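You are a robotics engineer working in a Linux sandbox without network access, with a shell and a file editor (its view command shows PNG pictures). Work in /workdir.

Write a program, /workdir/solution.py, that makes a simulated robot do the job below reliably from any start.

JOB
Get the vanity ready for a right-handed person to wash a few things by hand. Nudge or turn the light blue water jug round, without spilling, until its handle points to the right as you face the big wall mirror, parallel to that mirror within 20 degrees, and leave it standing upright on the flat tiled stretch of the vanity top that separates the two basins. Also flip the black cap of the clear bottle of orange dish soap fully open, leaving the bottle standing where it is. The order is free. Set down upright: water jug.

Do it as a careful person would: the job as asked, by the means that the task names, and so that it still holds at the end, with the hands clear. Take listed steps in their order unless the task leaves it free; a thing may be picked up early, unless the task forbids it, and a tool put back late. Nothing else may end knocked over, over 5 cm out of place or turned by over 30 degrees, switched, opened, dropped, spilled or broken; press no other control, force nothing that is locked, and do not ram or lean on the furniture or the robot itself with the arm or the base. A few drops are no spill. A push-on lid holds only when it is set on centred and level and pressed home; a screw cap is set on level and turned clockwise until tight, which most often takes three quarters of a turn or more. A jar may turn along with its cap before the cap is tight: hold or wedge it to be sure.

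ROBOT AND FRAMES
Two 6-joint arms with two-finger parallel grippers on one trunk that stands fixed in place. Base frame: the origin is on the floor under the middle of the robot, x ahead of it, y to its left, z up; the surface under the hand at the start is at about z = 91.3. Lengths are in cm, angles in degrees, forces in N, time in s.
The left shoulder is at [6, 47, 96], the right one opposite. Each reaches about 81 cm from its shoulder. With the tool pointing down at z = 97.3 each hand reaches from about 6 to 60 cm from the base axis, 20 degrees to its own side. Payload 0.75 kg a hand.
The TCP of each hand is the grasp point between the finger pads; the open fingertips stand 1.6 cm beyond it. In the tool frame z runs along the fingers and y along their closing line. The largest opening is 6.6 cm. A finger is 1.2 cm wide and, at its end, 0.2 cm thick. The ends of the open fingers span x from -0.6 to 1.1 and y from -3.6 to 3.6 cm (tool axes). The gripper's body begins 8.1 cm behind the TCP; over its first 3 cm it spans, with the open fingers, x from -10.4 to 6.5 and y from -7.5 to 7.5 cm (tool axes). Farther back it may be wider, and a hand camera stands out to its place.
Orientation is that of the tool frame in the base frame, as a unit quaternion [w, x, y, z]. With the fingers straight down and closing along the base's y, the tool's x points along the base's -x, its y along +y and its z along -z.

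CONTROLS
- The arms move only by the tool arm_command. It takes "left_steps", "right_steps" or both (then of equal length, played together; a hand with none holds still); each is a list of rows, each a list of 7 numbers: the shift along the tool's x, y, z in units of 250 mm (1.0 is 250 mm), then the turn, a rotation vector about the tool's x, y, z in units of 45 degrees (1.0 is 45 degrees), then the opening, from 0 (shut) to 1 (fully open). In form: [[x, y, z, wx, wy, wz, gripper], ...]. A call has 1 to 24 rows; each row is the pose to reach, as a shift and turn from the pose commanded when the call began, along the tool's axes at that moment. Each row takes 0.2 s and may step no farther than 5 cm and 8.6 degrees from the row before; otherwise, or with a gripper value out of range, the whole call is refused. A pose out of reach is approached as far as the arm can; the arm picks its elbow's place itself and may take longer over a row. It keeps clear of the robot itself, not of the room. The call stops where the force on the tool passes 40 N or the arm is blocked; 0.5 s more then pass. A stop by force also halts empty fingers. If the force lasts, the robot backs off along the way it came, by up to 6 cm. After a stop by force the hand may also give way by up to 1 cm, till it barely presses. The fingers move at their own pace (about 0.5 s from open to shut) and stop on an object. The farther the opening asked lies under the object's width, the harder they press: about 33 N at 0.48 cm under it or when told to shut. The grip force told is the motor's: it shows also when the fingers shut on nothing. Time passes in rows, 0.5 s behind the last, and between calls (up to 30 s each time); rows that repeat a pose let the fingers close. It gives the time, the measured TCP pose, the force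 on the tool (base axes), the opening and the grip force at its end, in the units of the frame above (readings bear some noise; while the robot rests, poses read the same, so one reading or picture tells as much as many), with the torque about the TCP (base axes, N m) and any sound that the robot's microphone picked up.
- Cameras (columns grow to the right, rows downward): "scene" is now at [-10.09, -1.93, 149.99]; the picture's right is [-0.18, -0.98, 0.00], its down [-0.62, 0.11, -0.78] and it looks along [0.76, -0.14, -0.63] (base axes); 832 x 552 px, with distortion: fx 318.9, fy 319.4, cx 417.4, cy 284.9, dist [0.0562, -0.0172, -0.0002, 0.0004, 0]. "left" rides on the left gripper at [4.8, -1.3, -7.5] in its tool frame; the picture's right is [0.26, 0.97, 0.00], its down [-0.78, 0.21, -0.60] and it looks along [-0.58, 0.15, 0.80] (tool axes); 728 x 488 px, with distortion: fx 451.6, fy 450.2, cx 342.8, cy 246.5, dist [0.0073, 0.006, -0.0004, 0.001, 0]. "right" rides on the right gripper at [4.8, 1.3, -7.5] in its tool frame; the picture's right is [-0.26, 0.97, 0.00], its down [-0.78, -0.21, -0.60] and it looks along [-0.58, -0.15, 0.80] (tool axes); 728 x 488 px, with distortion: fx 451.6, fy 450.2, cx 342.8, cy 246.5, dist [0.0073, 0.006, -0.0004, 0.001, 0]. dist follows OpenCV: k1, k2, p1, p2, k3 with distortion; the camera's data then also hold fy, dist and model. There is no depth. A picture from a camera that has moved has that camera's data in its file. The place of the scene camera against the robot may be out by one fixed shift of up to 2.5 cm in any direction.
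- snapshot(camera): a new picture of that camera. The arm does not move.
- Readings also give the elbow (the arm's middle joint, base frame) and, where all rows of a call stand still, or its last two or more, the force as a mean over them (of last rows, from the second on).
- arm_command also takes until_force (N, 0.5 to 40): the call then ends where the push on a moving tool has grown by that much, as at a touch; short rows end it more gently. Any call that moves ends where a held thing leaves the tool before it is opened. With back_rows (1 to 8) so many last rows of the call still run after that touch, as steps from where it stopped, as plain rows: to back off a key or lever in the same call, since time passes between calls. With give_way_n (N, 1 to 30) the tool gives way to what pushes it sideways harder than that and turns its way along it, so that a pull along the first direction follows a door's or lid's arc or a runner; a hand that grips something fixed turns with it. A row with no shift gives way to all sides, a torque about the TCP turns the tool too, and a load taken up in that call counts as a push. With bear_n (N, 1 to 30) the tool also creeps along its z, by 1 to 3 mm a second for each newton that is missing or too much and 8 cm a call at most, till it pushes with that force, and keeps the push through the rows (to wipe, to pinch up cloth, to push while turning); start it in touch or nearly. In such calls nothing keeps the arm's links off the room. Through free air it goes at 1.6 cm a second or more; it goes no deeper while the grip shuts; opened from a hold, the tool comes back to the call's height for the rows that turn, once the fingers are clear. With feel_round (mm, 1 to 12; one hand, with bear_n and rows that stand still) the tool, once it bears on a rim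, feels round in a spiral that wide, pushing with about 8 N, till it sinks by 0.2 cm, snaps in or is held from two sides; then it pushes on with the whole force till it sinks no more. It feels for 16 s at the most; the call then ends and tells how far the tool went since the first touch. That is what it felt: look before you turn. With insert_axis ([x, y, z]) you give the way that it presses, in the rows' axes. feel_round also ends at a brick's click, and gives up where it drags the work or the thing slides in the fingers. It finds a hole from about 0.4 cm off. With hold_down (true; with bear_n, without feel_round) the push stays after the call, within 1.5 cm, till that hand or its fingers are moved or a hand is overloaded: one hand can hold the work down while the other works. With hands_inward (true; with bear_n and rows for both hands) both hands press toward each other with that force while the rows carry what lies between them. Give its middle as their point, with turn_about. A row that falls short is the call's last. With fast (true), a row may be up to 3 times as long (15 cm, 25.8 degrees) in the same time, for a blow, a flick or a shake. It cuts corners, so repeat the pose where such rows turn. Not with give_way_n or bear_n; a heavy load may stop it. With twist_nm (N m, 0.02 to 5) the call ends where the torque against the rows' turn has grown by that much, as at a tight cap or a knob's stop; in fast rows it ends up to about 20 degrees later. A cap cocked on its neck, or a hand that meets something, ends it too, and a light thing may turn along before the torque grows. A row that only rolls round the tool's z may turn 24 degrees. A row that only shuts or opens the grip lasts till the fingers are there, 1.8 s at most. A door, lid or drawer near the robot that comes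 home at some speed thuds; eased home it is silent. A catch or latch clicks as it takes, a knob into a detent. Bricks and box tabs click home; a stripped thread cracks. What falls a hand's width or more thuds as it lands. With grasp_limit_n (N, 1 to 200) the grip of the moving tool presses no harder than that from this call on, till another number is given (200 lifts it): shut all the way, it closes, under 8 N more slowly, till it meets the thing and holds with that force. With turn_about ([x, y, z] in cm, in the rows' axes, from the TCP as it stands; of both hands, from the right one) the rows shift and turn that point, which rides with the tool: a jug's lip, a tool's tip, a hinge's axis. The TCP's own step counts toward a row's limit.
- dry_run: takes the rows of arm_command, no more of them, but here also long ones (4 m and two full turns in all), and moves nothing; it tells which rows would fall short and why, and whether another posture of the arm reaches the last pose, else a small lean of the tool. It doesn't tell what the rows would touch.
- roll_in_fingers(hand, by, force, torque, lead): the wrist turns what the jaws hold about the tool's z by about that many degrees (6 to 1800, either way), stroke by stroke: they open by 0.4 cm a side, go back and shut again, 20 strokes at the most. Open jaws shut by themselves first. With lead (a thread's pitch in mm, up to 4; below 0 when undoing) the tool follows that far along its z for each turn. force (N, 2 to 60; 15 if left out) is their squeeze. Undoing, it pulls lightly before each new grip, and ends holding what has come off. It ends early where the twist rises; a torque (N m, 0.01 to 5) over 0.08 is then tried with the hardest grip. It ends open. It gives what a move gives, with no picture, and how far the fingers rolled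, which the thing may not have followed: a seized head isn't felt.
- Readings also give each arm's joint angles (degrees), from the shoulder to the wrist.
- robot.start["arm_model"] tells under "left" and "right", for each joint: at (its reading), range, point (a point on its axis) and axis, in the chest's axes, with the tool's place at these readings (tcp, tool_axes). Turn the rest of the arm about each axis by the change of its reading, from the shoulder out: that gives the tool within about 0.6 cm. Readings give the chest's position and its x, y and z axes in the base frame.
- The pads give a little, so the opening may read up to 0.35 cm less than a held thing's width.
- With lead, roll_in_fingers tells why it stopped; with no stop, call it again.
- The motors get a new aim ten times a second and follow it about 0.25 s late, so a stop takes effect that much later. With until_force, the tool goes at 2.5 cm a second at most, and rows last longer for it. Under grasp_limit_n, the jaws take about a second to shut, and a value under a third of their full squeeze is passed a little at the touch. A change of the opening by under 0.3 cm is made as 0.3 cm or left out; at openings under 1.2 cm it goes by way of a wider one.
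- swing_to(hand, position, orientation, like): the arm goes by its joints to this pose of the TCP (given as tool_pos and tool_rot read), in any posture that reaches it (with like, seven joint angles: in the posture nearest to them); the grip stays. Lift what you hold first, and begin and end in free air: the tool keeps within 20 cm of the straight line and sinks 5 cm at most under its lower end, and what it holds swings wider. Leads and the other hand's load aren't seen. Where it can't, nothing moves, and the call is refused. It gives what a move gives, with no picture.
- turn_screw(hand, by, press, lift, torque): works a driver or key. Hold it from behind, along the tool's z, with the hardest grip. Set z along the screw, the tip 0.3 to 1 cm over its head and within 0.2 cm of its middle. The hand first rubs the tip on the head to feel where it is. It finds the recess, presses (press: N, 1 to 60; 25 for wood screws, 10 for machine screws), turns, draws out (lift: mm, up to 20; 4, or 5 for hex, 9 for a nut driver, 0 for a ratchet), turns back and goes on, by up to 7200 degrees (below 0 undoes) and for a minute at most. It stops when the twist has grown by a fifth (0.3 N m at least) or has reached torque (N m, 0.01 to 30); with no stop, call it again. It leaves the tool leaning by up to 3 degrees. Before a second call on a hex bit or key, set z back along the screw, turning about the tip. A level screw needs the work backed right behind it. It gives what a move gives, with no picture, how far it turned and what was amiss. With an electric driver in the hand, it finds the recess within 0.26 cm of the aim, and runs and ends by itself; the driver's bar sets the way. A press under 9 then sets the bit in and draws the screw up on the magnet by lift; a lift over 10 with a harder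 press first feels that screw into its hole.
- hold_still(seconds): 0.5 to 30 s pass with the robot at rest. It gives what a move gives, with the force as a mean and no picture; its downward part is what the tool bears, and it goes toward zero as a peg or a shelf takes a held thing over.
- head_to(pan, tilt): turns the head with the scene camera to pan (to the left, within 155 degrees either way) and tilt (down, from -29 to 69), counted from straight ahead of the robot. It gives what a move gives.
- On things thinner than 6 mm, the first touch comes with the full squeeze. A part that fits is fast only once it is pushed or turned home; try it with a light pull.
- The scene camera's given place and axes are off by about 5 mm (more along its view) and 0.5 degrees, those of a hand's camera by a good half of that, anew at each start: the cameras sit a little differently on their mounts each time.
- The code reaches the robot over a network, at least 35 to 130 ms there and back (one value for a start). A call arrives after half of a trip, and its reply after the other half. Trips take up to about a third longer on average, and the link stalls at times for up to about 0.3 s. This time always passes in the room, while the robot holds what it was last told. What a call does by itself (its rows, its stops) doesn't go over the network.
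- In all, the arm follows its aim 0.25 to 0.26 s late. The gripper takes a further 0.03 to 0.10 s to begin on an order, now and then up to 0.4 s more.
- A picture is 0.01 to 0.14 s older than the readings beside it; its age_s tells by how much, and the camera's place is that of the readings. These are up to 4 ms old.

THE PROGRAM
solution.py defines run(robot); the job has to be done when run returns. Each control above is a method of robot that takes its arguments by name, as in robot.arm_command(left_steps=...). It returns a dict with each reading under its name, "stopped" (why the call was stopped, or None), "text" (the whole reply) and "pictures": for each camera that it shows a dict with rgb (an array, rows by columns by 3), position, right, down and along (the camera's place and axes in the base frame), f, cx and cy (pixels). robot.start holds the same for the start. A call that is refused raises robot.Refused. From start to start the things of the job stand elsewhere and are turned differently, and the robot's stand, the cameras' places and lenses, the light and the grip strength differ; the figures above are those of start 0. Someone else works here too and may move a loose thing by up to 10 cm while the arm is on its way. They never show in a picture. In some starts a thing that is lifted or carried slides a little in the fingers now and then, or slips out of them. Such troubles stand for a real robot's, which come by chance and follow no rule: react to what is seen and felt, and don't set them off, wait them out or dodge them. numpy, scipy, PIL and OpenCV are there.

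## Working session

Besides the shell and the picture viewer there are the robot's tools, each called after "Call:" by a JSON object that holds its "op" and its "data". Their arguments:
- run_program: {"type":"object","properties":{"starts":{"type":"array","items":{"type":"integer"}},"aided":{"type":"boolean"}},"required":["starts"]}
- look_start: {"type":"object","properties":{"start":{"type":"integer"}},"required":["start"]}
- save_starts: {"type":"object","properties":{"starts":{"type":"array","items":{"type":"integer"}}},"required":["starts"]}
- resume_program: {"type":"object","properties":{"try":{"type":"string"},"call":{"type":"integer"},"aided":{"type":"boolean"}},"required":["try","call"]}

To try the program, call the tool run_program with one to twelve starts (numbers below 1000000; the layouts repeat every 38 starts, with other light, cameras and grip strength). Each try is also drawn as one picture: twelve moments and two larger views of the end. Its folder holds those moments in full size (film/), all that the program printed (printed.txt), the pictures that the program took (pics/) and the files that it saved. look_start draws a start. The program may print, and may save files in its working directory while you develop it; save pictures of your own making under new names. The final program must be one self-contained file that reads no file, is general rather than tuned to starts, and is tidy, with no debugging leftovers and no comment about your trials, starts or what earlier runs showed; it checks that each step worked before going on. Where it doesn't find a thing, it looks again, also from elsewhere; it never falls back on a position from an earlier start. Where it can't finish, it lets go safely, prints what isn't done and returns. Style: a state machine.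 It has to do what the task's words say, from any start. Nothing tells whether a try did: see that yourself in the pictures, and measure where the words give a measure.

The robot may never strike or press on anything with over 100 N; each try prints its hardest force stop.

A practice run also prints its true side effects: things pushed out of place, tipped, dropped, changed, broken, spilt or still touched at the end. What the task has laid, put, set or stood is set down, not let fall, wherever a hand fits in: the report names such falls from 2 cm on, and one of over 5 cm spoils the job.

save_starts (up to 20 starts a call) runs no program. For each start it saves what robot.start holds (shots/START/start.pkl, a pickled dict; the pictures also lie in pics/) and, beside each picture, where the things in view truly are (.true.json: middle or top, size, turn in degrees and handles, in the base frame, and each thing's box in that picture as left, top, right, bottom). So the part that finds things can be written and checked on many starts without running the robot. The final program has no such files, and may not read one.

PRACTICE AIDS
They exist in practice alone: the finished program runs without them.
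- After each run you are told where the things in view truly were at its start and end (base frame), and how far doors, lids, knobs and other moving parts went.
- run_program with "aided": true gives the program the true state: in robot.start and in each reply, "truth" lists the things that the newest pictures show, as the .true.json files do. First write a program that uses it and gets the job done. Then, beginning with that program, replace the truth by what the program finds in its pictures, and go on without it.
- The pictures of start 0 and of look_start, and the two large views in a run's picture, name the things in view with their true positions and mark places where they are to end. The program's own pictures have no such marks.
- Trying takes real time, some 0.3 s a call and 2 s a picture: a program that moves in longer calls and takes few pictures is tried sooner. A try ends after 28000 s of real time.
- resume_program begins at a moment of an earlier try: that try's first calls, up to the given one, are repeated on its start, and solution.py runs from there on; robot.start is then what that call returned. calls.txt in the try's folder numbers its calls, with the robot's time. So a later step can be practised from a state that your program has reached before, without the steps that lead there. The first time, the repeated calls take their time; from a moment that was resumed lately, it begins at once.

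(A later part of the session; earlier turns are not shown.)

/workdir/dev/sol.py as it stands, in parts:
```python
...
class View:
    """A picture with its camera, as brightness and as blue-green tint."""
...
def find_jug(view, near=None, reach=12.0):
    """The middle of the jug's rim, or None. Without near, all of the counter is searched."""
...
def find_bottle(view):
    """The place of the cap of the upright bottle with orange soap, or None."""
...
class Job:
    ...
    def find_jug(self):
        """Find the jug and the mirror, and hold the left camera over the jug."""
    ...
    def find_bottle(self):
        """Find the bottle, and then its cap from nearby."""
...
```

View /workdir/runs/035_start1308/film.png

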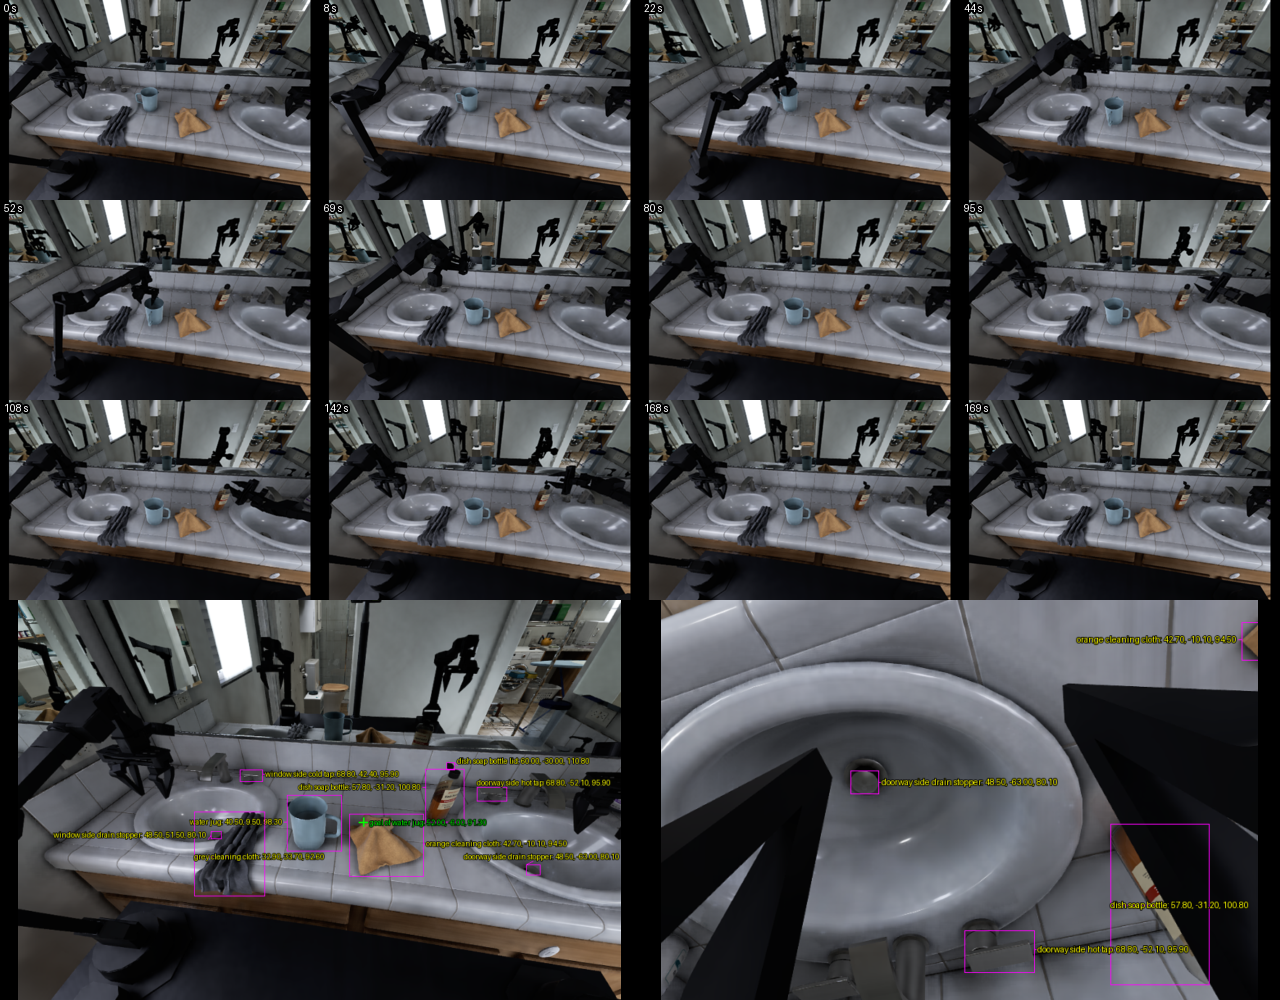

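View /workdir/runs/035_start1367/film.png

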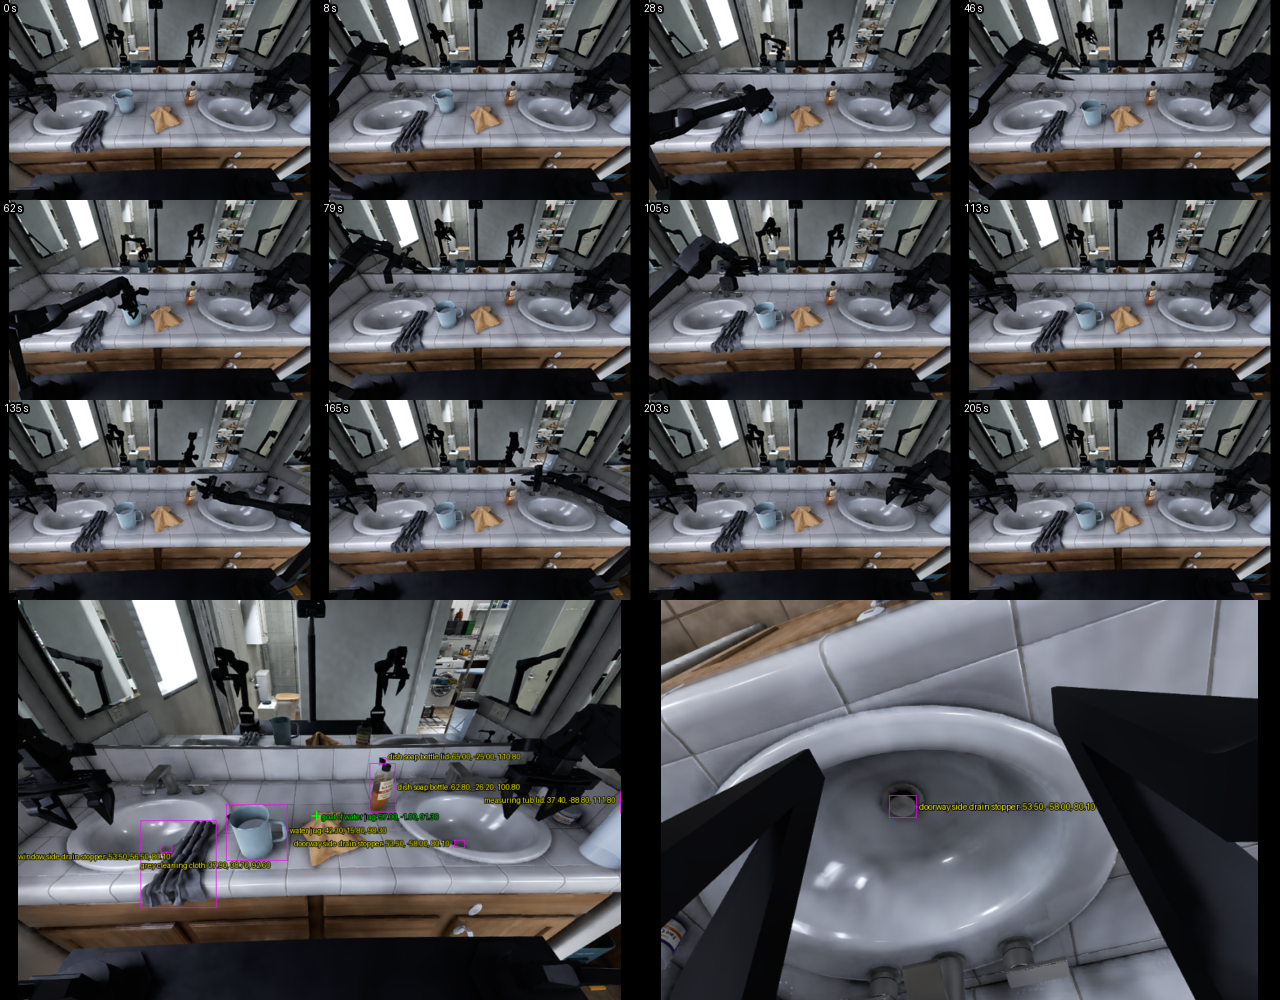

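Call:
{"op": "run_program", "data": {"starts": [2017,2057,2097,2137,2177,2219,2259,2301,2345,2386,2427,2468]}}

```text
start 2017: the program ran to its end; ended at 163 s after 59 calls; force stops 0; side effects: none; picture: runs/036_start2017/film.png
truly, at the start (base frame, cm): water jug middle [32.4, 16.3, 98.4], turned -13.0 degrees; dish soap bottle lid middle [57.7, -26.2, 110.7], turned to -0.0 degrees (shut 0.0, open 150.0); grey cleaning cloth middle [32.9, 38.7, 92.6], its own corners [[22.5, 30.3, 86.7], [47.0, 33.9, 93.3], [46.7, 41.8, 89.5], [21.3, 46.4, 87.4]], 36% lying open; dish soap bottle middle [57.8, -26.2, 100.8], turned -62.0 degrees; window side drain stopper middle [48.5, 56.5, 80.1], slid to 0.0 (shut 0.0, open 0.8); doorway side drain stopper middle [48.5, -58.0, 80.1], slid to 0.0 (shut 0.0, open 0.8); doorway side hot tap middle [68.8, -47.1, 95.9], turned to 0.0 degrees (shut 0.0, open 80.0); window side cold tap middle [68.8, 47.4, 95.9], turned to 0.0 degrees (shut 0.0, open 80.0)
truly, at the end (base frame, cm): water jug middle [38.8, 14.8, 98.3], turned -86.0 degrees; vanity top top [52.0, -1.0, 91.3], turned 0.0 degrees; dish soap bottle lid middle [60.0, -25.0, 110.8], turned to 150.0 degrees (shut 0.0, open 150.0); grey cleaning cloth middle [32.9, 38.7, 92.6], its own corners [[22.5, 30.3, 86.7], [47.0, 33.9, 93.3], [46.7, 41.8, 89.5], [21.3, 46.4, 87.4]], 36% lying open; dish soap bottle middle [57.8, -26.2, 100.8], turned -62.0 degrees; window side drain stopper middle [48.5, 56.5, 80.1], slid to 0.0 (shut 0.0, open 0.8); doorway side drain stopper middle [48.5, -58.0, 80.1], slid to 0.0 (shut 0.0, open 0.8); window side cold tap middle [68.8, 47.4, 95.9], turned to 0.0 degrees (shut 0.0, open 80.0); doorway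 side hot tap middle [68.8, -47.1, 95.9], turned to 0.0 degrees (shut 0.0, open 80.0)
truly, parts that move: dish soap bottle lid turns from 0 (shut) to 150 (open) degrees: -0 at the start, -0 to 150 on the way, 150 at the end; window side drain stopper slides from 0 (shut) to 8 (open) mm: 0 at the start, 0 to 0 on the way, 0 at the end; doorway side drain stopper slides from 0 (shut) to 8 (open) mm: 0 at the start, 0 to 0 on the way, 0 at the end; doorway side hot tap turns from 0 (shut) to 80 (open) degrees: 0 at the start, 0 to 0 on the way, 0 at the end; window side cold tap turns from 0 (shut) to 80 (open) degrees: 0 at the start, 0 to 0 on the way, 0 at the end; doorway side drain lift rod slides from 0 (shut) to 24 (open) mm: -0 at the start, -0 to -0 on the way, -0 at the end; doorway side cold tap turns from 0 (shut) to 80 (open) degrees: 0 at the start, 0 to 0 on the way, 0 at the end
The handle is -76 degrees off, with 5 cm of room round the jug
The handle is -2 degrees off, with 10 cm of room round the jug
The lid stands at 118 degrees
The lid stands at 157 degrees
Done: turning the jug
Done: opening the cap

start 2057: the program ran to its end; ended at 136 s after 51 calls; force stops 0; side effects: none; picture: runs/036_start2057/film.png
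truly, at the start (base frame, cm): water jug middle [31.5, 19.7, 98.4], turned 62.0 degrees; dish soap bottle lid middle [57.7, -26.2, 110.7], turned to -0.0 degrees (shut 0.0, open 150.0); grey cleaning cloth middle [32.9, 38.7, 92.6], its own corners [[22.5, 30.3, 86.7], [47.0, 33.9, 93.3], [46.7, 41.8, 89.5], [21.3, 46.4, 87.4]], 36% lying open; dish soap bottle middle [57.8, -26.2, 100.8], turned -62.0 degrees; window side drain stopper middle [48.5, 56.5, 80.1], slid to 0.0 (shut 0.0, open 0.8); doorway side drain stopper middle [48.5, -58.0, 80.1], slid to 0.0 (shut 0.0, open 0.8); window side cold tap middle [68.8, 47.4, 95.9], turned to 0.0 degrees (shut 0.0, open 80.0); doorway side hot tap middle [68.8, -47.1, 95.9], turned to 0.0 degrees (shut 0.0, open 80.0); measuring tub middle [32.4, -88.8, 101.3], turned -60.0 degrees
truly, at the end (base frame, cm): water jug middle [38.5, 15.1, 98.3], turned -89.0 degrees; vanity top top [52.0, -1.0, 91.3], turned 0.0 degrees; dish soap bottle lid middle [60.0, -25.0, 110.8], turned to 150.0 degrees (shut 0.0, open 150.0); grey cleaning cloth middle [32.9, 38.7, 92.6], its own corners [[22.5, 30.3, 86.7], [47.0, 33.9, 93.3], [46.7, 41.8, 89.5], [21.3, 46.4, 87.4]], 36% lying open; dish soap bottle middle [57.8, -26.2, 100.8], turned -62.0 degrees; window side drain stopper middle [48.5, 56.5, 80.1], slid to 0.0 (shut 0.0, open 0.8); doorway side drain stopper middle [48.5, -58.0, 80.1], slid to 0.0 (shut 0.0, open 0.8); window side cold tap middle [68.8, 47.4, 95.9], turned to 0.0 degrees (shut 0.0, open 80.0); doorway side hot tap middle [68.8, -47.1, 95.9], turned to 0.0 degrees (shut 0.0, open 80.0); measuring tub middle [32.4, -88.8, 101.3], turned -60.0 degrees
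truly, parts that move: dish soap bottle lid turns from 0 (shut) to 150 (open) degrees: -0 at the start, -0 to 150 on the way, 150 at the end; window side drain stopper slides from 0 (shut) to 8 (open) mm: 0 at the start, 0 to 0 on the way, 0 at the end; doorway side drain stopper slides from 0 (shut) to 8 (open) mm: 0 at the start, 0 to 0 on the way, 0 at the end; window side cold tap turns from 0 (shut) to 80 (open) degrees: 0 at the start, 0 to 0 on the way, 0 at the end; doorway side hot tap turns from 0 (shut) to 80 (open) degrees: 0 at the start, 0 to 0 on the way, 0 at the end; doorway side drain lift rod slides from 0 (shut) to 24 (open) mm: -0 at the start, -0 to -0 on the way, -0 at the end; doorway side cold tap turns from 0 (shut) to 80 (open) degrees: 0 at the start, 0 to 0 on the way, 0 at the end
The handle is -156 degrees off, with 6 cm of room round the jug
The handle is 0 degrees off, with 10 cm of room round the jug
The lid stands at 69 degrees
The lid stands at 154 degrees
Done: turning the jug
Done: opening the cap

start 2097: the program ran to its end; ended at 137 s after 51 calls; force stops 0; side effects: none; picture: runs/036_start2097/film.png
truly, at the start (base frame, cm): water jug middle [43.3, 17.8, 98.3], turned -145.0 degrees; dish soap bottle lid middle [57.7, -26.2, 110.7], turned to -0.0 degrees (shut 0.0, open 150.0); grey cleaning cloth middle [32.9, 38.7, 92.6], its own corners [[22.5, 30.3, 86.7], [47.0, 33.9, 93.3], [46.7, 41.8, 89.5], [21.3, 46.4, 87.4]], 36% lying open; dish soap bottle middle [57.8, -26.2, 100.8], turned -62.0 degrees; window side drain stopper middle [48.5, 56.5, 80.1], slid to 0.0 (shut 0.0, open 0.8); doorway side drain stopper middle [48.5, -58.0, 80.1], slid to 0.0 (shut 0.0, open 0.8); doorway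 side hot tap middle [68.8, -47.1, 95.9], turned to 0.0 degrees (shut 0.0, open 80.0); window side cold tap middle [68.8, 47.4, 95.9], turned to 0.0 degrees (shut 0.0, open 80.0)
truly, at the end (base frame, cm): water jug middle [38.6, 13.0, 98.3], turned -91.0 degrees; vanity top top [52.0, -1.0, 91.3], turned 0.0 degrees; dish soap bottle lid middle [60.0, -25.0, 110.8], turned to 150.0 degrees (shut 0.0, open 150.0); grey cleaning cloth middle [32.9, 38.7, 92.6], its own corners [[22.5, 30.3, 86.7], [47.0, 33.9, 93.3], [46.7, 41.8, 89.5], [21.3, 46.4, 87.4]], 36% lying open; dish soap bottle middle [57.8, -26.1, 100.8], turned -63.0 degrees; window side drain stopper middle [48.5, 56.5, 80.1], slid to 0.0 (shut 0.0, open 0.8); doorway side drain stopper middle [48.5, -58.0, 80.1], slid to 0.0 (shut 0.0, open 0.8); window side cold tap middle [68.8, 47.4, 95.9], turned to 0.0 degrees (shut 0.0, open 80.0); doorway side hot tap middle [68.8, -47.1, 95.9], turned to 0.0 degrees (shut 0.0, open 80.0)
truly, parts that move: dish soap bottle lid turns from 0 (shut) to 150 (open) degrees: -0 at the start, -0 to 150 on the way, 150 at the end; window side drain stopper slides from 0 (shut) to 8 (open) mm: 0 at the start, 0 to 0 on the way, 0 at the end; doorway side drain stopper slides from 0 (shut) to 8 (open) mm: 0 at the start, 0 to 0 on the way, 0 at the end; doorway side hot tap turns from 0 (shut) to 80 (open) degrees: 0 at the start, 0 to 0 on the way, 0 at the end; window side cold tap turns from 0 (shut) to 80 (open) degrees: 0 at the start, 0 to 0 on the way, 0 at the end; doorway side drain lift rod slides from 0 (shut) to 24 (open) mm: -0 at the start, -0 to -0 on the way, -0 at the end; doorway side cold tap turns from 0 (shut) to 80 (open) degrees: 0 at the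 start, 0 to 0 on the way, 0 at the end
The handle is 56 degrees off, with 10 cm of room round the jug
The handle is 4 degrees off, with 10 cm of room round the jug
The lid stands at 109 degrees
The lid stands at 155 degrees
Done: turning the jug
Done: opening the cap

start 2137: the program ran to its end; ended at 141 s after 55 calls; force stops 0; side effects: none; picture: runs/036_start2137/film.png
truly, at the start (base frame, cm): water jug middle [36.9, 17.6, 98.3], turned -36.0 degrees; dish soap bottle lid middle [57.7, -31.2, 110.7], turned to -0.0 degrees (shut 0.0, open 150.0); grey cleaning cloth middle [32.9, 33.7, 92.6], its own corners [[22.5, 25.3, 86.7], [47.0, 28.9, 93.3], [46.7, 36.8, 89.5], [21.3, 41.4, 87.4]], 36% lying open; dish soap bottle middle [57.8, -31.2, 100.8], turned -62.0 degrees; window side drain stopper middle [48.5, 51.5, 80.1], slid to 0.0 (shut 0.0, open 0.8); doorway side drain stopper middle [48.5, -63.0, 80.1], slid to 0.0 (shut 0.0, open 0.8); window side cold tap middle [68.8, 42.4, 95.9], turned to 0.0 degrees (shut 0.0, open 80.0); doorway side hot tap middle [68.8, -52.1, 95.9], turned to 0.0 degrees (shut 0.0, open 80.0); orange cleaning cloth middle [42.7, -10.1, 94.5], its own corners [[39.4, -23.4, 91.6], [54.2, -11.1, 91.6], [48.4, -1.1, 91.6], [29.4, -5.0, 91.6]], 57% lying open
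truly, at the end (base frame, cm): water jug middle [38.2, 13.0, 98.3], turned -90.0 degrees; vanity top top [52.0, -6.0, 91.3], turned 0.0 degrees; dish soap bottle lid middle [60.0, -30.0, 110.8], turned to 150.0 degrees (shut 0.0, open 150.0); grey cleaning cloth middle [32.9, 33.7, 92.6], its own corners [[22.5, 25.3, 86.7], [47.0, 28.9, 93.3], [46.7, 36.8, 89.5], [21.3, 41.4, 87.4]], 36% lying open; dish soap bottle middle [57.8, -31.2, 100.8], turned -63.0 degrees; window side drain stopper middle [48.5, 51.5, 80.1], slid to 0.0 (shut 0.0, open 0.8); window side cold tap middle [68.8, 42.4, 95.9], turned to 0.0 degrees (shut 0.0, open 80.0); doorway side drain stopper middle [48.5, -63.0, 80.1], slid to 0.0 (shut 0.0, open 0.8); doorway side hot tap middle [68.8, -52.1, 95.9], turned to 0.0 degrees (shut 0.0, open 80.0); orange cleaning cloth middle [42.7, -10.1, 94.5], its own corners [[39.4, -23.4, 91.6], [54.2, -11.1, 91.6], [48.4, -1.1, 91.6], [29.4, -5.0, 91.6]], 57% lying open
truly, parts that move: dish soap bottle lid turns from 0 (shut) to 150 (open) degrees: -0 at the start, -0 to 150 on the way, 150 at the end; window side drain stopper slides from 0 (shut) to 8 (open) mm: 0 at the start, 0 to 0 on the way, 0 at the end; doorway side drain stopper slides from 0 (shut) to 8 (open) mm: 0 at the start, 0 to 0 on the way, 0 at the end; window side cold tap turns from 0 (shut) to 80 (open) degrees: 0 at the start, 0 to 0 on the way, 0 at the end; doorway side hot tap turns from 0 (shut) to 80 (open) degrees: 0 at the start, 0 to 0 on the way, 0 at the end; doorway side drain lift rod slides from 0 (shut) to 24 (open) mm: -0 at the start, -0 to -0 on the way, -0 at the end; doorway side cold tap turns from 0 (shut) to 80 (open) degrees: 0 at the start, 0 to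 0 on the way, 0 at the end
The handle is -52 degrees off, with 10 cm of room round the jug
The handle is 2 degrees off, with 10 cm of room round the jug
The lid stands at 68 degrees
The lid stands at 153 degrees
Done: turning the jug
Done: opening the cap

start 2177: the program ran to its end; ended at 147 s after 55 calls; force stops 0; side effects: none; picture: runs/036_start2177/film.png
truly, at the start (base frame, cm): water jug middle [38.6, 8.9, 98.3], turned 19.0 degrees; dish soap bottle lid middle [62.7, -31.2, 110.7], turned to -0.0 degrees (shut 0.0, open 150.0); grey cleaning cloth middle [37.9, 33.7, 92.6], its own corners [[27.5, 25.3, 86.7], [52.0, 28.9, 93.3], [51.7, 36.8, 89.5], [26.3, 41.4, 87.4]], 36% lying open; dish soap bottle middle [62.8, -31.2, 100.8], turned -62.0 degrees; window side drain stopper middle [53.5, 51.5, 80.1], slid to 0.0 (shut 0.0, open 0.8)
truly, at the end (base frame, cm): water jug middle [43.8, 9.5, 98.3], turned -86.0 degrees; vanity top top [57.0, -6.0, 91.3], turned 0.0 degrees; dish soap bottle lid middle [65.1, -30.0, 110.8], turned to 150.0 degrees (shut 0.0, open 150.0); grey cleaning cloth middle [37.9, 33.7, 92.6], its own corners [[27.5, 25.3, 86.7], [52.0, 28.9, 93.3], [51.7, 36.8, 89.5], [26.3, 41.4, 87.4]], 36% lying open; dish soap bottle middle [62.9, -31.1, 100.8], turned -63.0 degrees; window side drain stopper middle [53.5, 51.5, 80.1], slid to 0.0 (shut 0.0, open 0.8)
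truly, parts that move: dish soap bottle lid turns from 0 (shut) to 150 (open) degrees: -0 at the start, -0 to 150 on the way, 150 at the end; window side drain stopper slides from 0 (shut) to 8 (open) mm: 0 at the start, 0 to 0 on the way, 0 at the end; window side cold tap turns from 0 (shut) to 80 (open) degrees: 0 at the start, 0 to 0 on the way, 0 at the end; doorway side hot tap turns from 0 (shut) to 80 (open) degrees: 0 at the start, 0 to 0 on the way, 0 at the end; doorway side drain lift rod slides from 0 (shut) to 24 (open) mm: -0 at the start, -0 to -0 on the way, -0 at the end; doorway side drain stopper slides from 0 (shut) to 8 (open) mm: 0 at the start, 0 to 0 on the way, 0 at the end; doorway side cold tap turns from 0 (shut) to 80 (open) degrees: 0 at the start, 0 to 0 on the way, 0 at the end
The handle is -110 degrees off, with 6 cm of room round the jug
The handle is -2 degrees off, with 10 cm of room round the jug
The lid stands at 118 degrees
The lid stands at 154 degrees
Done: turning the jug
Done: opening the cap

start 2219: the program ran to its end; ended at 132 s after 49 calls; force stops 0; side effects: none; picture: runs/036_start2219/film.png
truly, at the start (base frame, cm): water jug middle [49.0, 11.6, 98.3], turned -49.0 degrees; dish soap bottle lid middle [57.7, -31.2, 110.7], turned to -0.0 degrees (shut 0.0, open 150.0); grey cleaning cloth middle [32.9, 33.7, 92.6], its own corners [[22.5, 25.3, 86.7], [47.0, 28.9, 93.3], [46.7, 36.8, 89.5], [21.3, 41.4, 87.4]], 36% lying open; dish soap bottle middle [57.8, -31.2, 100.8], turned -62.0 degrees; window side drain stopper middle [48.5, 51.5, 80.1], slid to 0.0 (shut 0.0, open 0.8); doorway side drain stopper middle [48.5, -63.0, 80.1], slid to 0.0 (shut 0.0, open 0.8); window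 side cold tap middle [68.8, 42.4, 95.9], turned to 0.0 degrees (shut 0.0, open 80.0); doorway side hot tap middle [68.8, -52.1, 95.9], turned to 0.0 degrees (shut 0.0, open 80.0); orange cleaning cloth middle [42.7, -10.1, 94.5], its own corners [[39.4, -23.4, 91.6], [54.2, -11.1, 91.6], [48.4, -1.1, 91.6], [29.4, -5.0, 91.6]], 57% lying open
truly, at the end (base frame, cm): water jug middle [46.3, 9.2, 98.3], turned -95.0 degrees; dish soap bottle lid middle [60.0, -30.0, 110.8], turned to 150.0 degrees (shut 0.0, open 150.0); grey cleaning cloth middle [32.9, 33.7, 92.6], its own corners [[22.5, 25.3, 86.7], [47.0, 28.9, 93.3], [46.7, 36.8, 89.5], [21.3, 41.4, 87.4]], 36% lying open; dish soap bottle middle [57.8, -31.2, 100.8], turned -62.0 degrees; window side drain stopper middle [48.5, 51.5, 80.1], slid to 0.0 (shut 0.0, open 0.8); window side cold tap middle [68.8, 42.4, 95.9], turned to 0.0 degrees (shut 0.0, open 80.0); doorway side drain stopper middle [48.5, -63.0, 80.1], slid to 0.0 (shut 0.0, open 0.8); doorway side hot tap middle [68.8, -52.1, 95.9], turned to 0.0 degrees (shut 0.0, open 80.0); orange cleaning cloth middle [42.7, -10.1, 94.5], its own corners [[39.4, -23.4, 91.6], [54.2, -11.1, 91.6], [48.4, -1.1, 91.6], [29.4, -5.0, 91.6]], 57% lying open
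truly, parts that move: dish soap bottle lid turns from 0 (shut) to 150 (open) degrees: -0 at the start, -0 to 150 on the way, 150 at the end; window side drain stopper slides from 0 (shut) to 8 (open) mm: 0 at the start, 0 to 0 on the way, 0 at the end; doorway side drain stopper slides from 0 (shut) to 8 (open) mm: 0 at the start, 0 to 0 on the way, 0 at the end; window side cold tap turns from 0 (shut) to 80 (open) degrees: 0 at the start, 0 to 0 on the way, 0 at the end; doorway side hot tap turns from 0 (shut) to 80 (open) degrees: 0 at the start, 0 to 0 on the way, 0 at the end; doorway side drain lift rod slides from 0 (shut) to 24 (open) mm: -0 at the start, -0 to -0 on the way, -0 at the end; doorway side cold tap turns from 0 (shut) to 80 (open) degrees: 0 at the start, 0 to 0 on the way, 0 at the end
The handle is -38 degrees off, with 11 cm of room round the jug
The handle is 6 degrees off, with 12 cm of room round the jug
The lid stands at 55 degrees
The lid stands at 156 degrees
Done: turning the jug
Done: opening the cap

start 2259: the program ran to its end; ended at 147 s after 56 calls; force stops 0; side effects: none; picture: runs/036_start2259/film.png
truly, at the start (base frame, cm): water jug middle [40.5, 12.9, 98.3], turned -22.0 degrees; dish soap bottle lid middle [57.7, -26.2, 110.7], turned to -0.0 degrees (shut 0.0, open 150.0); grey cleaning cloth middle [32.9, 38.7, 92.6], its own corners [[22.5, 30.3, 86.7], [47.0, 33.9, 93.3], [46.7, 41.8, 89.5], [21.3, 46.4, 87.4]], 36% lying open; dish soap bottle middle [57.8, -26.2, 100.8], turned -62.0 degrees; window side drain stopper middle [48.5, 56.5, 80.1], slid to 0.0 (shut 0.0, open 0.8); doorway side drain stopper middle [48.5, -58.0, 80.1], slid to 0.0 (shut 0.0, open 0.8); doorway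 side hot tap middle [68.8, -47.1, 95.9], turned to 0.0 degrees (shut 0.0, open 80.0); window side cold tap middle [68.8, 47.4, 95.9], turned to 0.0 degrees (shut 0.0, open 80.0)
truly, at the end (base frame, cm): water jug middle [38.3, 13.9, 98.3], turned -89.0 degrees; vanity top top [52.0, -1.0, 91.3], turned 0.0 degrees; dish soap bottle lid middle [60.0, -25.0, 110.8], turned to 150.0 degrees (shut 0.0, open 150.0); grey cleaning cloth middle [32.9, 38.7, 92.6], its own corners [[22.5, 30.3, 86.7], [47.0, 33.9, 93.3], [46.7, 41.8, 89.5], [21.3, 46.4, 87.4]], 36% lying open; dish soap bottle middle [57.8, -26.2, 100.8], turned -62.0 degrees; window side drain stopper middle [48.5, 56.5, 80.1], slid to 0.0 (shut 0.0, open 0.8); doorway side drain stopper middle [48.5, -58.0, 80.1], slid to 0.0 (shut 0.0, open 0.8); window side cold tap middle [68.8, 47.4, 95.9], turned to 0.0 degrees (shut 0.0, open 80.0); doorway side hot tap middle [68.8, -47.1, 95.9], turned to 0.0 degrees (shut 0.0, open 80.0)
truly, parts that move: dish soap bottle lid turns from 0 (shut) to 150 (open) degrees: -0 at the start, -0 to 150 on the way, 150 at the end; window side drain stopper slides from 0 (shut) to 8 (open) mm: 0 at the start, 0 to 0 on the way, 0 at the end; doorway side drain stopper slides from 0 (shut) to 8 (open) mm: 0 at the start, 0 to 0 on the way, 0 at the end; doorway side hot tap turns from 0 (shut) to 80 (open) degrees: 0 at the start, 0 to 0 on the way, 0 at the end; window side cold tap turns from 0 (shut) to 80 (open) degrees: 0 at the start, 0 to 0 on the way, 0 at the end; doorway side drain lift rod slides from 0 (shut) to 24 (open) mm: -0 at the start, -0 to -0 on the way, -0 at the end; doorway side cold tap turns from 0 (shut) to 80 (open) degrees: 0 at the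 start, 0 to 0 on the way, 0 at the end
The handle is -66 degrees off, with 10 cm of room round the jug
The handle is 0 degrees off, with 10 cm of room round the jug
The lid stands at 107 degrees
The lid stands at 153 degrees
Done: turning the jug
Done: opening the cap

start 2301: the program ran to its end; ended at 174 s after 62 calls; force stops 0; side effects: none; picture: runs/036_start2301/film.png
truly, at the start (base frame, cm): water jug middle [48.9, 15.2, 98.3], turned 129.0 degrees; dish soap bottle lid middle [62.7, -26.2, 110.7], turned to -0.0 degrees (shut 0.0, open 150.0); grey cleaning cloth middle [37.9, 38.7, 92.6], its own corners [[27.5, 30.3, 86.7], [52.0, 33.9, 93.3], [51.7, 41.8, 89.5], [26.3, 46.4, 87.4]], 36% lying open; dish soap bottle middle [62.8, -26.2, 100.8], turned -62.0 degrees; measuring tub lid middle [37.4, -88.8, 111.8], turned -60.0 degrees; window side drain stopper middle [53.5, 56.5, 80.1], slid to 0.0 (shut 0.0, open 0.8); doorway side drain stopper middle [53.5, -58.0, 80.1], slid to 0.0 (shut 0.0, open 0.8)
truly, at the end (base frame, cm): water jug middle [44.7, 15.3, 98.3], turned -88.0 degrees; vanity top top [57.0, -1.0, 91.3], turned 0.0 degrees; dish soap bottle lid middle [65.0, -25.0, 110.8], turned to 150.0 degrees (shut 0.0, open 150.0); grey cleaning cloth middle [37.9, 38.7, 92.6], its own corners [[27.5, 30.3, 86.7], [52.0, 33.9, 93.3], [51.7, 41.8, 89.5], [26.3, 46.4, 87.4]], 36% lying open; dish soap bottle middle [62.8, -26.2, 100.8], turned -62.0 degrees; measuring tub lid middle [37.4, -88.8, 111.8], turned -60.0 degrees; window side drain stopper middle [53.5, 56.5, 80.1], slid to 0.0 (shut 0.0, open 0.8); doorway side drain stopper middle [53.5, -58.0, 80.1], slid to 0.0 (shut 0.0, open 0.8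)
truly, parts that move: dish soap bottle lid turns from 0 (shut) to 150 (open) degrees: -0 at the start, -0 to 150 on the way, 150 at the end; window side drain stopper slides from 0 (shut) to 8 (open) mm: 0 at the start, 0 to 0 on the way, 0 at the end; doorway side drain stopper slides from 0 (shut) to 8 (open) mm: 0 at the start, 0 to 0 on the way, 0 at the end; window side cold tap turns from 0 (shut) to 80 (open) degrees: 0 at the start, 0 to 0 on the way, 0 at the end; doorway side hot tap turns from 0 (shut) to 80 (open) degrees: 0 at the start, 0 to 0 on the way, 0 at the end; doorway side cold tap turns from 0 (shut) to 80 (open) degrees: 0 at the start, 0 to 0 on the way, 0 at the end
The handle is 144 degrees off, with 9 cm of room round the jug
The handle is -2 degrees off, with 10 cm of room round the jug
The lid stands at 126 degrees
The lid stands at 156 degrees
Done: turning the jug
Done: opening the cap

start 2345: the program ran to its end; ended at 152 s after 55 calls; force stops 0; side effects: none; picture: runs/036_start2345/film.png
truly, at the start (base frame, cm): water jug middle [51.9, 14.9, 98.3], turned 57.0 degrees; dish soap bottle lid middle [57.7, -31.2, 110.7], turned to -0.0 degrees (shut 0.0, open 150.0); grey cleaning cloth middle [32.9, 33.7, 92.6], its own corners [[22.5, 25.3, 86.7], [47.0, 28.9, 93.3], [46.7, 36.8, 89.5], [21.3, 41.4, 87.4]], 36% lying open; dish soap bottle middle [57.8, -31.2, 100.8], turned -62.0 degrees; window side drain stopper middle [48.5, 51.5, 80.1], slid to 0.0 (shut 0.0, open 0.8); doorway side drain stopper middle [48.5, -63.0, 80.1], slid to 0.0 (shut 0.0, open 0.8); window side cold tap middle [68.8, 42.4, 95.9], turned to 0.0 degrees (shut 0.0, open 80.0); doorway side hot tap middle [68.8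, -52.1, 95.9], turned to 0.0 degrees (shut 0.0, open 80.0); orange cleaning cloth middle [42.7, -10.1, 94.5], its own corners [[39.4, -23.4, 91.6], [54.2, -11.1, 91.6], [48.4, -1.1, 91.6], [29.4, -5.0, 91.6]], 57% lying open
truly, at the end (base frame, cm): water jug middle [39.3, 7.8, 98.3], turned -91.0 degrees; vanity top top [52.0, -6.0, 91.3], turned 0.0 degrees; dish soap bottle lid middle [60.0, -30.0, 110.8], turned to 150.0 degrees (shut 0.0, open 150.0); grey cleaning cloth middle [32.9, 33.7, 92.6], its own corners [[22.5, 25.3, 86.7], [47.0, 28.9, 93.3], [46.7, 36.8, 89.5], [21.3, 41.4, 87.4]], 36% lying open; dish soap bottle middle [57.8, -31.2, 100.8], turned -63.0 degrees; window side drain stopper middle [48.5, 51.5, 80.1], slid to 0.0 (shut 0.0, open 0.8); window side cold tap middle [68.8, 42.4, 95.9], turned to 0.0 degrees (shut 0.0, open 80.0); doorway side drain stopper middle [48.5, -63.0, 80.1], slid to 0.0 (shut 0.0, open 0.8); orange cleaning cloth middle [42.7, -10.1, 94.5], its own corners [[39.4, -23.4, 91.6], [54.2, -11.1, 91.6], [48.4, -1.1, 91.6], [29.4, -5.0, 91.6]], 57% lying open; doorway side hot tap middle [68.8, -52.1, 95.9], turned to 0.0 degrees (shut 0.0, open 80.0)
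truly, parts that move: dish soap bottle lid turns from 0 (shut) to 150 (open) degrees: -0 at the start, -0 to 150 on the way, 150 at the end; window side drain stopper slides from 0 (shut) to 8 (open) mm: 0 at the start, 0 to 0 on the way, 0 at the end; doorway side drain stopper slides from 0 (shut) to 8 (open) mm: 0 at the start, 0 to 0 on the way, 0 at the end; window side cold tap turns from 0 (shut) to 80 (open) degrees: 0 at the start, 0 to 0 on the way, 0 at the end; doorway side hot tap turns from 0 (shut) to 80 (open) degrees: 0 at the start, 0 to 0 on the way, 0 at the end; window side drain lift rod slides from 0 (shut) to 24 (open) mm: -0 at the start, -0 to -0 on the way, -0 at the end; doorway side drain lift rod slides from 0 (shut) to 24 (open) mm: -0 at the start, -0 to -0 on the way, -0 at the end
The handle is -148 degrees off, with 12 cm of room round the jug
The handle is 0 degrees off, with 10 cm of room round the jug
The lid stands at 102 degrees
The lid stands at 156 degrees
Done: turning the jug
Done: opening the cap

start 2386: the program ran to its end; ended at 166 s after 57 calls; force stops 0; side effects: none; picture: runs/036_start2386/film.png
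truly, at the start (base frame, cm): water jug middle [52.3, 16.8, 98.3], turned 135.0 degrees; dish soap bottle lid middle [57.7, -26.2, 110.7], turned to -0.0 degrees (shut 0.0, open 150.0); grey cleaning cloth middle [32.9, 38.7, 92.6], its own corners [[22.5, 30.3, 86.7], [47.0, 33.9, 93.3], [46.7, 41.8, 89.5], [21.3, 46.4, 87.4]], 36% lying open; dish soap bottle middle [57.8, -26.2, 100.8], turned -62.0 degrees; window side drain stopper middle [48.5, 56.5, 80.1], slid to 0.0 (shut 0.0, open 0.8); doorway side drain stopper middle [48.5, -58.0, 80.1], slid to 0.0 (shut 0.0, open 0.8); doorway side hot tap middle [68.8, -47.1, 95.9], turned to 0.0 degrees (shut 0.0, open 80.0); window side cold tap middle [68.8, 47.4, 95.9], turned to 0.0 degrees (shut 0.0, open 80.0)
truly, at the end (base frame, cm): water jug middle [47.5, 16.5, 98.3], turned -81.0 degrees; vanity top top [52.0, -1.0, 91.3], turned 0.0 degrees; dish soap bottle lid middle [60.0, -25.0, 110.8], turned to 150.0 degrees (shut 0.0, open 150.0); grey cleaning cloth middle [32.9, 38.7, 92.6], its own corners [[22.5, 30.3, 86.7], [47.0, 33.9, 93.3], [46.7, 41.8, 89.5], [21.3, 46.4, 87.4]], 36% lying open; dish soap bottle middle [57.8, -26.2, 100.8], turned -62.0 degrees; window side drain stopper middle [48.5, 56.5, 80.1], slid to 0.0 (shut 0.0, open 0.8); doorway side drain stopper middle [48.5, -58.0, 80.1], slid to 0.0 (shut 0.0, open 0.8); window side cold tap middle [68.8, 47.4, 95.9], turned to 0.0 degrees (shut 0.0, open 80.0); doorway side hot tap middle [68.8, -47.1, 95.9], turned to 0.0 degrees (shut 0.0, open 80.0)
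truly, parts that move: dish soap bottle lid turns from 0 (shut) to 150 (open) degrees: -0 at the start, -0 to 150 on the way, 150 at the end; window side drain stopper slides from 0 (shut) to 8 (open) mm: 0 at the start, 0 to 0 on the way, 0 at the end; doorway side drain stopper slides from 0 (shut) to 8 (open) mm: 0 at the start, 0 to 0 on the way, 0 at the end; doorway side hot tap turns from 0 (shut) to 80 (open) degrees: 0 at the start, 0 to 0 on the way, 0 at the end; window side cold tap turns from 0 (shut) to 80 (open) degrees: 0 at the start, 0 to 0 on the way, 0 at the end; window side drain lift rod slides from 0 (shut) to 24 (open) mm: -0 at the start, -0 to -0 on the way, -0 at the end; doorway side drain lift rod slides from 0 (shut) to 24 (open) mm: -0 at the start, -0 to -0 on the way, -0 at the end; doorway side cold tap turns from 0 (shut) to 80 (open) degrees: 0 at the start, 0 to 0 on the way, 0 at the end
The handle is 136 degrees off, with 13 cm of room round the jug
The handle is -8 degrees off, with 10 cm of room round the jug
The lid stands at 114 degrees
The lid stands at 154 degrees
Done: turning the jug
Done: opening the cap

start 2427: the program ran to its end; ended at 166 s after 57 calls; force stops 0; side effects: none; picture: runs/036_start2427/film.png
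truly, at the start (base frame, cm): water jug middle [47.8, 7.5, 98.3], turned -5.0 degrees; dish soap bottle lid middle [57.7, -31.2, 110.7], turned to -0.0 degrees (shut 0.0, open 150.0); grey cleaning cloth middle [32.9, 33.7, 92.6], its own corners [[22.5, 25.3, 86.7], [47.0, 28.9, 93.3], [46.7, 36.8, 89.5], [21.3, 41.4, 87.4]], 36% lying open; dish soap bottle middle [57.8, -31.2, 100.8], turned -62.0 degrees; window side drain stopper middle [48.5, 51.5, 80.1], slid to 0.0 (shut 0.0, open 0.8); doorway side drain stopper middle [48.5, -63.0, 80.1], slid to 0.0 (shut 0.0, open 0.8); window side cold tap middle [68.8, 42.4, 95.9], turned to 0.0 degrees (shut 0.0, open 80.0); doorway side hot tap middle [68.8, -52.1, 95.9], turned to 0.0 degrees (shut 0.0, open 80.0); orange cleaning cloth middle [42.7, -10.1, 94.5], its own corners [[39.4, -23.4, 91.6], [54.2, -11.1, 91.6], [48.4, -1.1, 91.6], [29.4, -5.0, 91.6]], 57% lying open
truly, at the end (base frame, cm): water jug middle [42.5, 9.5, 98.3], turned -87.0 degrees; vanity top top [52.0, -6.0, 91.3], turned 0.0 degrees; dish soap bottle lid middle [60.0, -30.0, 110.8], turned to 150.0 degrees (shut 0.0, open 150.0); grey cleaning cloth middle [32.9, 33.7, 92.6], its own corners [[22.5, 25.3, 86.7], [47.0, 28.9, 93.3], [46.7, 36.8, 89.5], [21.3, 41.4, 87.4]], 36% lying open; dish soap bottle middle [57.8, -31.2, 100.8], turned -62.0 degrees; window side drain stopper middle [48.5, 51.5, 80.1], slid to 0.0 (shut 0.0, open 0.8); window side cold tap middle [68.8, 42.4, 95.9], turned to 0.0 degrees (shut 0.0, open 80.0); doorway side drain stopper middle [48.5, -63.0, 80.1], slid to 0.0 (shut 0.0, open 0.8); doorway side hot tap middle [68.8, -52.1, 95.9], turned to 0.0 degrees (shut 0.0, open 80.0); orange cleaning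 cloth middle [42.7, -10.1, 94.5], its own corners [[39.4, -23.4, 91.6], [54.2, -11.1, 91.6], [48.4, -1.1, 91.6], [29.4, -5.0, 91.6]], 57% lying open
truly, parts that move: dish soap bottle lid turns from 0 (shut) to 150 (open) degrees: -0 at the start, -0 to 150 on the way, 150 at the end; window side drain stopper slides from 0 (shut) to 8 (open) mm: 0 at the start, 0 to 0 on the way, 0 at the end; doorway side drain stopper slides from 0 (shut) to 8 (open) mm: 0 at the start, 0 to 0 on the way, 0 at the end; window side cold tap turns from 0 (shut) to 80 (open) degrees: 0 at the start, 0 to 0 on the way, 0 at the end; doorway side hot tap turns from 0 (shut) to 80 (open) degrees: 0 at the start, 0 to 0 on the way, 0 at the end; doorway side drain lift rod slides from 0 (shut) to 24 (open) mm: -0 at the start, -0 to -0 on the way, -0 at the end; doorway side cold tap turns from 0 (shut) to 80 (open) degrees: 0 at the start, 0 to 0 on the way, 0 at the end
The handle is -89 degrees off, with 9 cm of room round the jug
The handle is -1 degrees off, with 12 cm of room round the jug
The lid stands at 63 degrees
The lid stands at 152 degrees
Done: turning the jug
Done: opening the cap

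start 2468: the program ran to its end; ended at 143 s after 52 calls; force stops 0; side effects: none; picture: runs/036_start2468/film.png
truly, at the start (base frame, cm): water jug middle [49.5, 17.9, 98.3], turned 163.0 degrees; dish soap bottle lid middle [57.7, -31.2, 110.7], turned to -0.0 degrees (shut 0.0, open 150.0); grey cleaning cloth middle [32.9, 33.7, 92.6], its own corners [[22.5, 25.3, 86.7], [47.0, 28.9, 93.3], [46.7, 36.8, 89.5], [21.3, 41.4, 87.4]], 36% lying open; dish soap bottle middle [57.8, -31.2, 100.8], turned -62.0 degrees; window side drain stopper middle [48.5, 51.5, 80.1], slid to 0.0 (shut 0.0, open 0.8); doorway side drain stopper middle [48.5, -63.0, 80.1], slid to 0.0 (shut 0.0, open 0.8); window side cold tap middle [68.8, 42.4, 95.9], turned to 0.0 degrees (shut 0.0, open 80.0); doorway side hot tap middle [68.8, -52.1, 95.9], turned to 0.0 degrees (shut 0.0, open 80.0); orange cleaning cloth middle [42.7, -10.1, 94.5], its own corners [[39.4, -23.4, 91.6], [54.2, -11.1, 91.6], [48.4, -1.1, 91.6], [29.4, -5.0, 91.6]], 57% lying open
truly, at the end (base frame, cm): water jug middle [45.9, 9.6, 98.3], turned -94.0 degrees; vanity top top [52.0, -6.0, 91.3], turned 0.0 degrees; dish soap bottle lid middle [60.0, -30.0, 110.8], turned to 150.0 degrees (shut 0.0, open 150.0); grey cleaning cloth middle [32.9, 33.7, 92.6], its own corners [[22.5, 25.3, 86.7], [47.0, 28.9, 93.3], [46.7, 36.8, 89.5], [21.3, 41.4, 87.4]], 36% lying open; dish soap bottle middle [57.8, -31.2, 100.8], turned -62.0 degrees; window side drain stopper middle [48.5, 51.5, 80.1], slid to 0.0 (shut 0.0, open 0.8); window side cold tap middle [68.8, 42.4, 95.9], turned to 0.0 degrees (shut 0.0, open 80.0); doorway side drain stopper middle [48.5, -63.0, 80.1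], slid to 0.0 (shut 0.0, open 0.8); doorway side hot tap middle [68.8, -52.1, 95.9], turned to 0.0 degrees (shut 0.0, open 80.0); orange cleaning cloth middle [42.7, -10.1, 94.5], its own corners [[39.4, -23.4, 91.6], [54.2, -11.1, 91.6], [48.4, -1.1, 91.6], [29.4, -5.0, 91.6]], 57% lying open
truly, parts that move: dish soap bottle lid turns from 0 (shut) to 150 (open) degrees: -0 at the start, -0 to 150 on the way, 150 at the end; window side drain stopper slides from 0 (shut) to 8 (open) mm: 0 at the start, 0 to 0 on the way, 0 at the end; doorway side drain stopper slides from 0 (shut) to 8 (open) mm: 0 at the start, 0 to 0 on the way, 0 at the end; window side cold tap turns from 0 (shut) to 80 (open) degrees: 0 at the start, 0 to 0 on the way, 0 at the end; doorway side hot tap turns from 0 (shut) to 80 (open) degrees: 0 at the start, 0 to 0 on the way, 0 at the end; doorway side drain lift rod slides from 0 (shut) to 24 (open) mm: -0 at the start, -0 to -0 on the way, -0 at the end; doorway side cold tap turns from 0 (shut) to 80 (open) degrees: 0 at the start, 0 to 0 on the way, 0 at the end
The handle is 107 degrees off, with 10 cm of room round the jug
The handle is 5 degrees off, with 10 cm of room round the jug
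The lid stands at 57 degrees
The lid stands at 155 degrees
Done: turning the jug
Done: opening the cap
```

```bash
cd /workdir; ls runs/036_start2345 runs/036_start2345/pics | head -60; cat runs/036_start2345/calls.txt | cut -c1-150 | head -30; cat runs/036_start2345/pics/$(ls runs/036_start2345/pics | grep json | head -1)
```

```text
runs/036_start2345:
calls.txt
film
film.png
pics
printed.txt
solution.py

runs/036_start2345/pics:
000_left.json
000_left.png
000_right.json
000_right.png
000_scene.json
000_scene.png
001_scene.json
001_scene.png
005_left.json
005_left.png
006_scene.json
006_scene.png
010_left.json
010_left.png
025_left.json
025_left.png
026_scene.json
026_scene.png
029_scene.json
029_scene.png
032_right.json
032_right.png
034_right.json
034_right.png
038_right.json
038_right.png
040_right.json
040_right.png
054_right.json
054_right.png
057_right.json
057_right.png
059_right.json
059_right.png
068_right.json
068_right.png
072_scene.json
072_scene.png
073_scene.json
073_scene.png
1 1.5 s snapshot
2 7.6 s arm_command
3 12.4 s arm_command
4 12.6 s snapshot
5 13.2 s snapshot
6 19.8 s arm_command
7 23.0 s arm_command
8 23.1 s snapshot
9 27.2 s arm_command
10 29.2 s arm_command
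11 35.0 s arm_command
12 40.4 s arm_command
13 42.4 s arm_command
14 44.8 s arm_command
15 46.8 s arm_command
16 52.3 s arm_command
17 54.9 s arm_command
18 55.0 s snapshot
19 55.6 s snapshot
20 61.3 s arm_command
21 61.4 s snapshot
22 67.5 s arm_command
23 67.6 s snapshot
24 69.9 s arm_command
25 70.0 s snapshot
26 76.6 s arm_command
27 78.5 s arm_command
28 78.5 s snapshot
29 81.3 s arm_command
30 81.4 s snapshot
{"position": [25.26, 45.74, 123.2], "right": [-0.2584, 0.966, 0.0022], "down": [0.7796, 0.2073, 0.5909], "along": [0.5704, 0.1544, -0.8068], "f": 451.6, "cx": 342.8, "cy": 246.5, "fy": 450.2, "dist": [0.0073, 0.006, -0.0004, 0.001, 0], "model": "radial", "age_s": 0.016}
```

```bash
cd /workdir/dev; cat > mv.py <<'E'
import glob,json,sys
from PIL import Image
from sol import *
from multiprocessing import Pool
def load(p):
    d=json.load(open(p[:-4]+'.json')); d['rgb']=np.array(Image.open(p).convert('RGB')); return View(d)
def one(d):
    ps=sorted(glob.glob(d+'/pics/*_scene.png'))
    if len(ps)<4: return None
    v=[load(p) for p in (ps[0],ps[2],ps[-1])]
    j=[find_jug(x) for x in v[:2]]; b=[find_bottle(x) for x in (v[0],v[2])]
    f=lambda a: 'none' if a[0] is None or a[1] is None else '%.1f'%np.linalg.norm((a[0]-a[1])[:2])
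    return d.split('/')[-1],f(j),f(b)
with Pool(2) as p:
    for r in p.imap(one,sorted(glob.glob('/workdir/runs/03[456]*'))+sorted(glob.glob('/workdir/runs/026*'))):
        if r: print(*r,end=' | ')
E
OMP_NUM_THREADS=1 python3 mv.py
```

```text
034_start506 0.2 0.0 | 034_start578 0.2 0.5 | 034_start619 0.1 0.7 | 034_start651 0.0 0.5 | 034_start694 0.1 0.0 | 034_start720 0.1 0.5 | 035_start1175 0.0 0.0 | 035_start1182 1.1 0.5 | 035_start1225 0.0 0.0 | 035_start1264 0.1 0.0 | 035_start1308 0.0 0.5 | 035_start1367 0.4 0.0 | 036_start2017 0.1 0.5 | 036_start2057 0.2 0.0 | 036_start2097 0.1 0.5 | 036_start2137 0.1 0.0 | 036_start2177 0.2 0.5 | 036_start2219 0.3 0.0 | 036_start2259 0.2 0.0 | 036_start2301 0.2 0.0 | 036_start2345 0.5 0.0 | 036_start2386 0.2 0.5 | 036_start2427 0.0 0.0 | 036_start2468 0.1 0.0 | 026_start113 0.1 0.0 | 026_start41 0.1 0.0 | 026_start54 0.2 0.5 | 026_start56 0.2 1.4 | 026_start62 0.1 0.0 | 026_start70 0.1 0.0 | 
```

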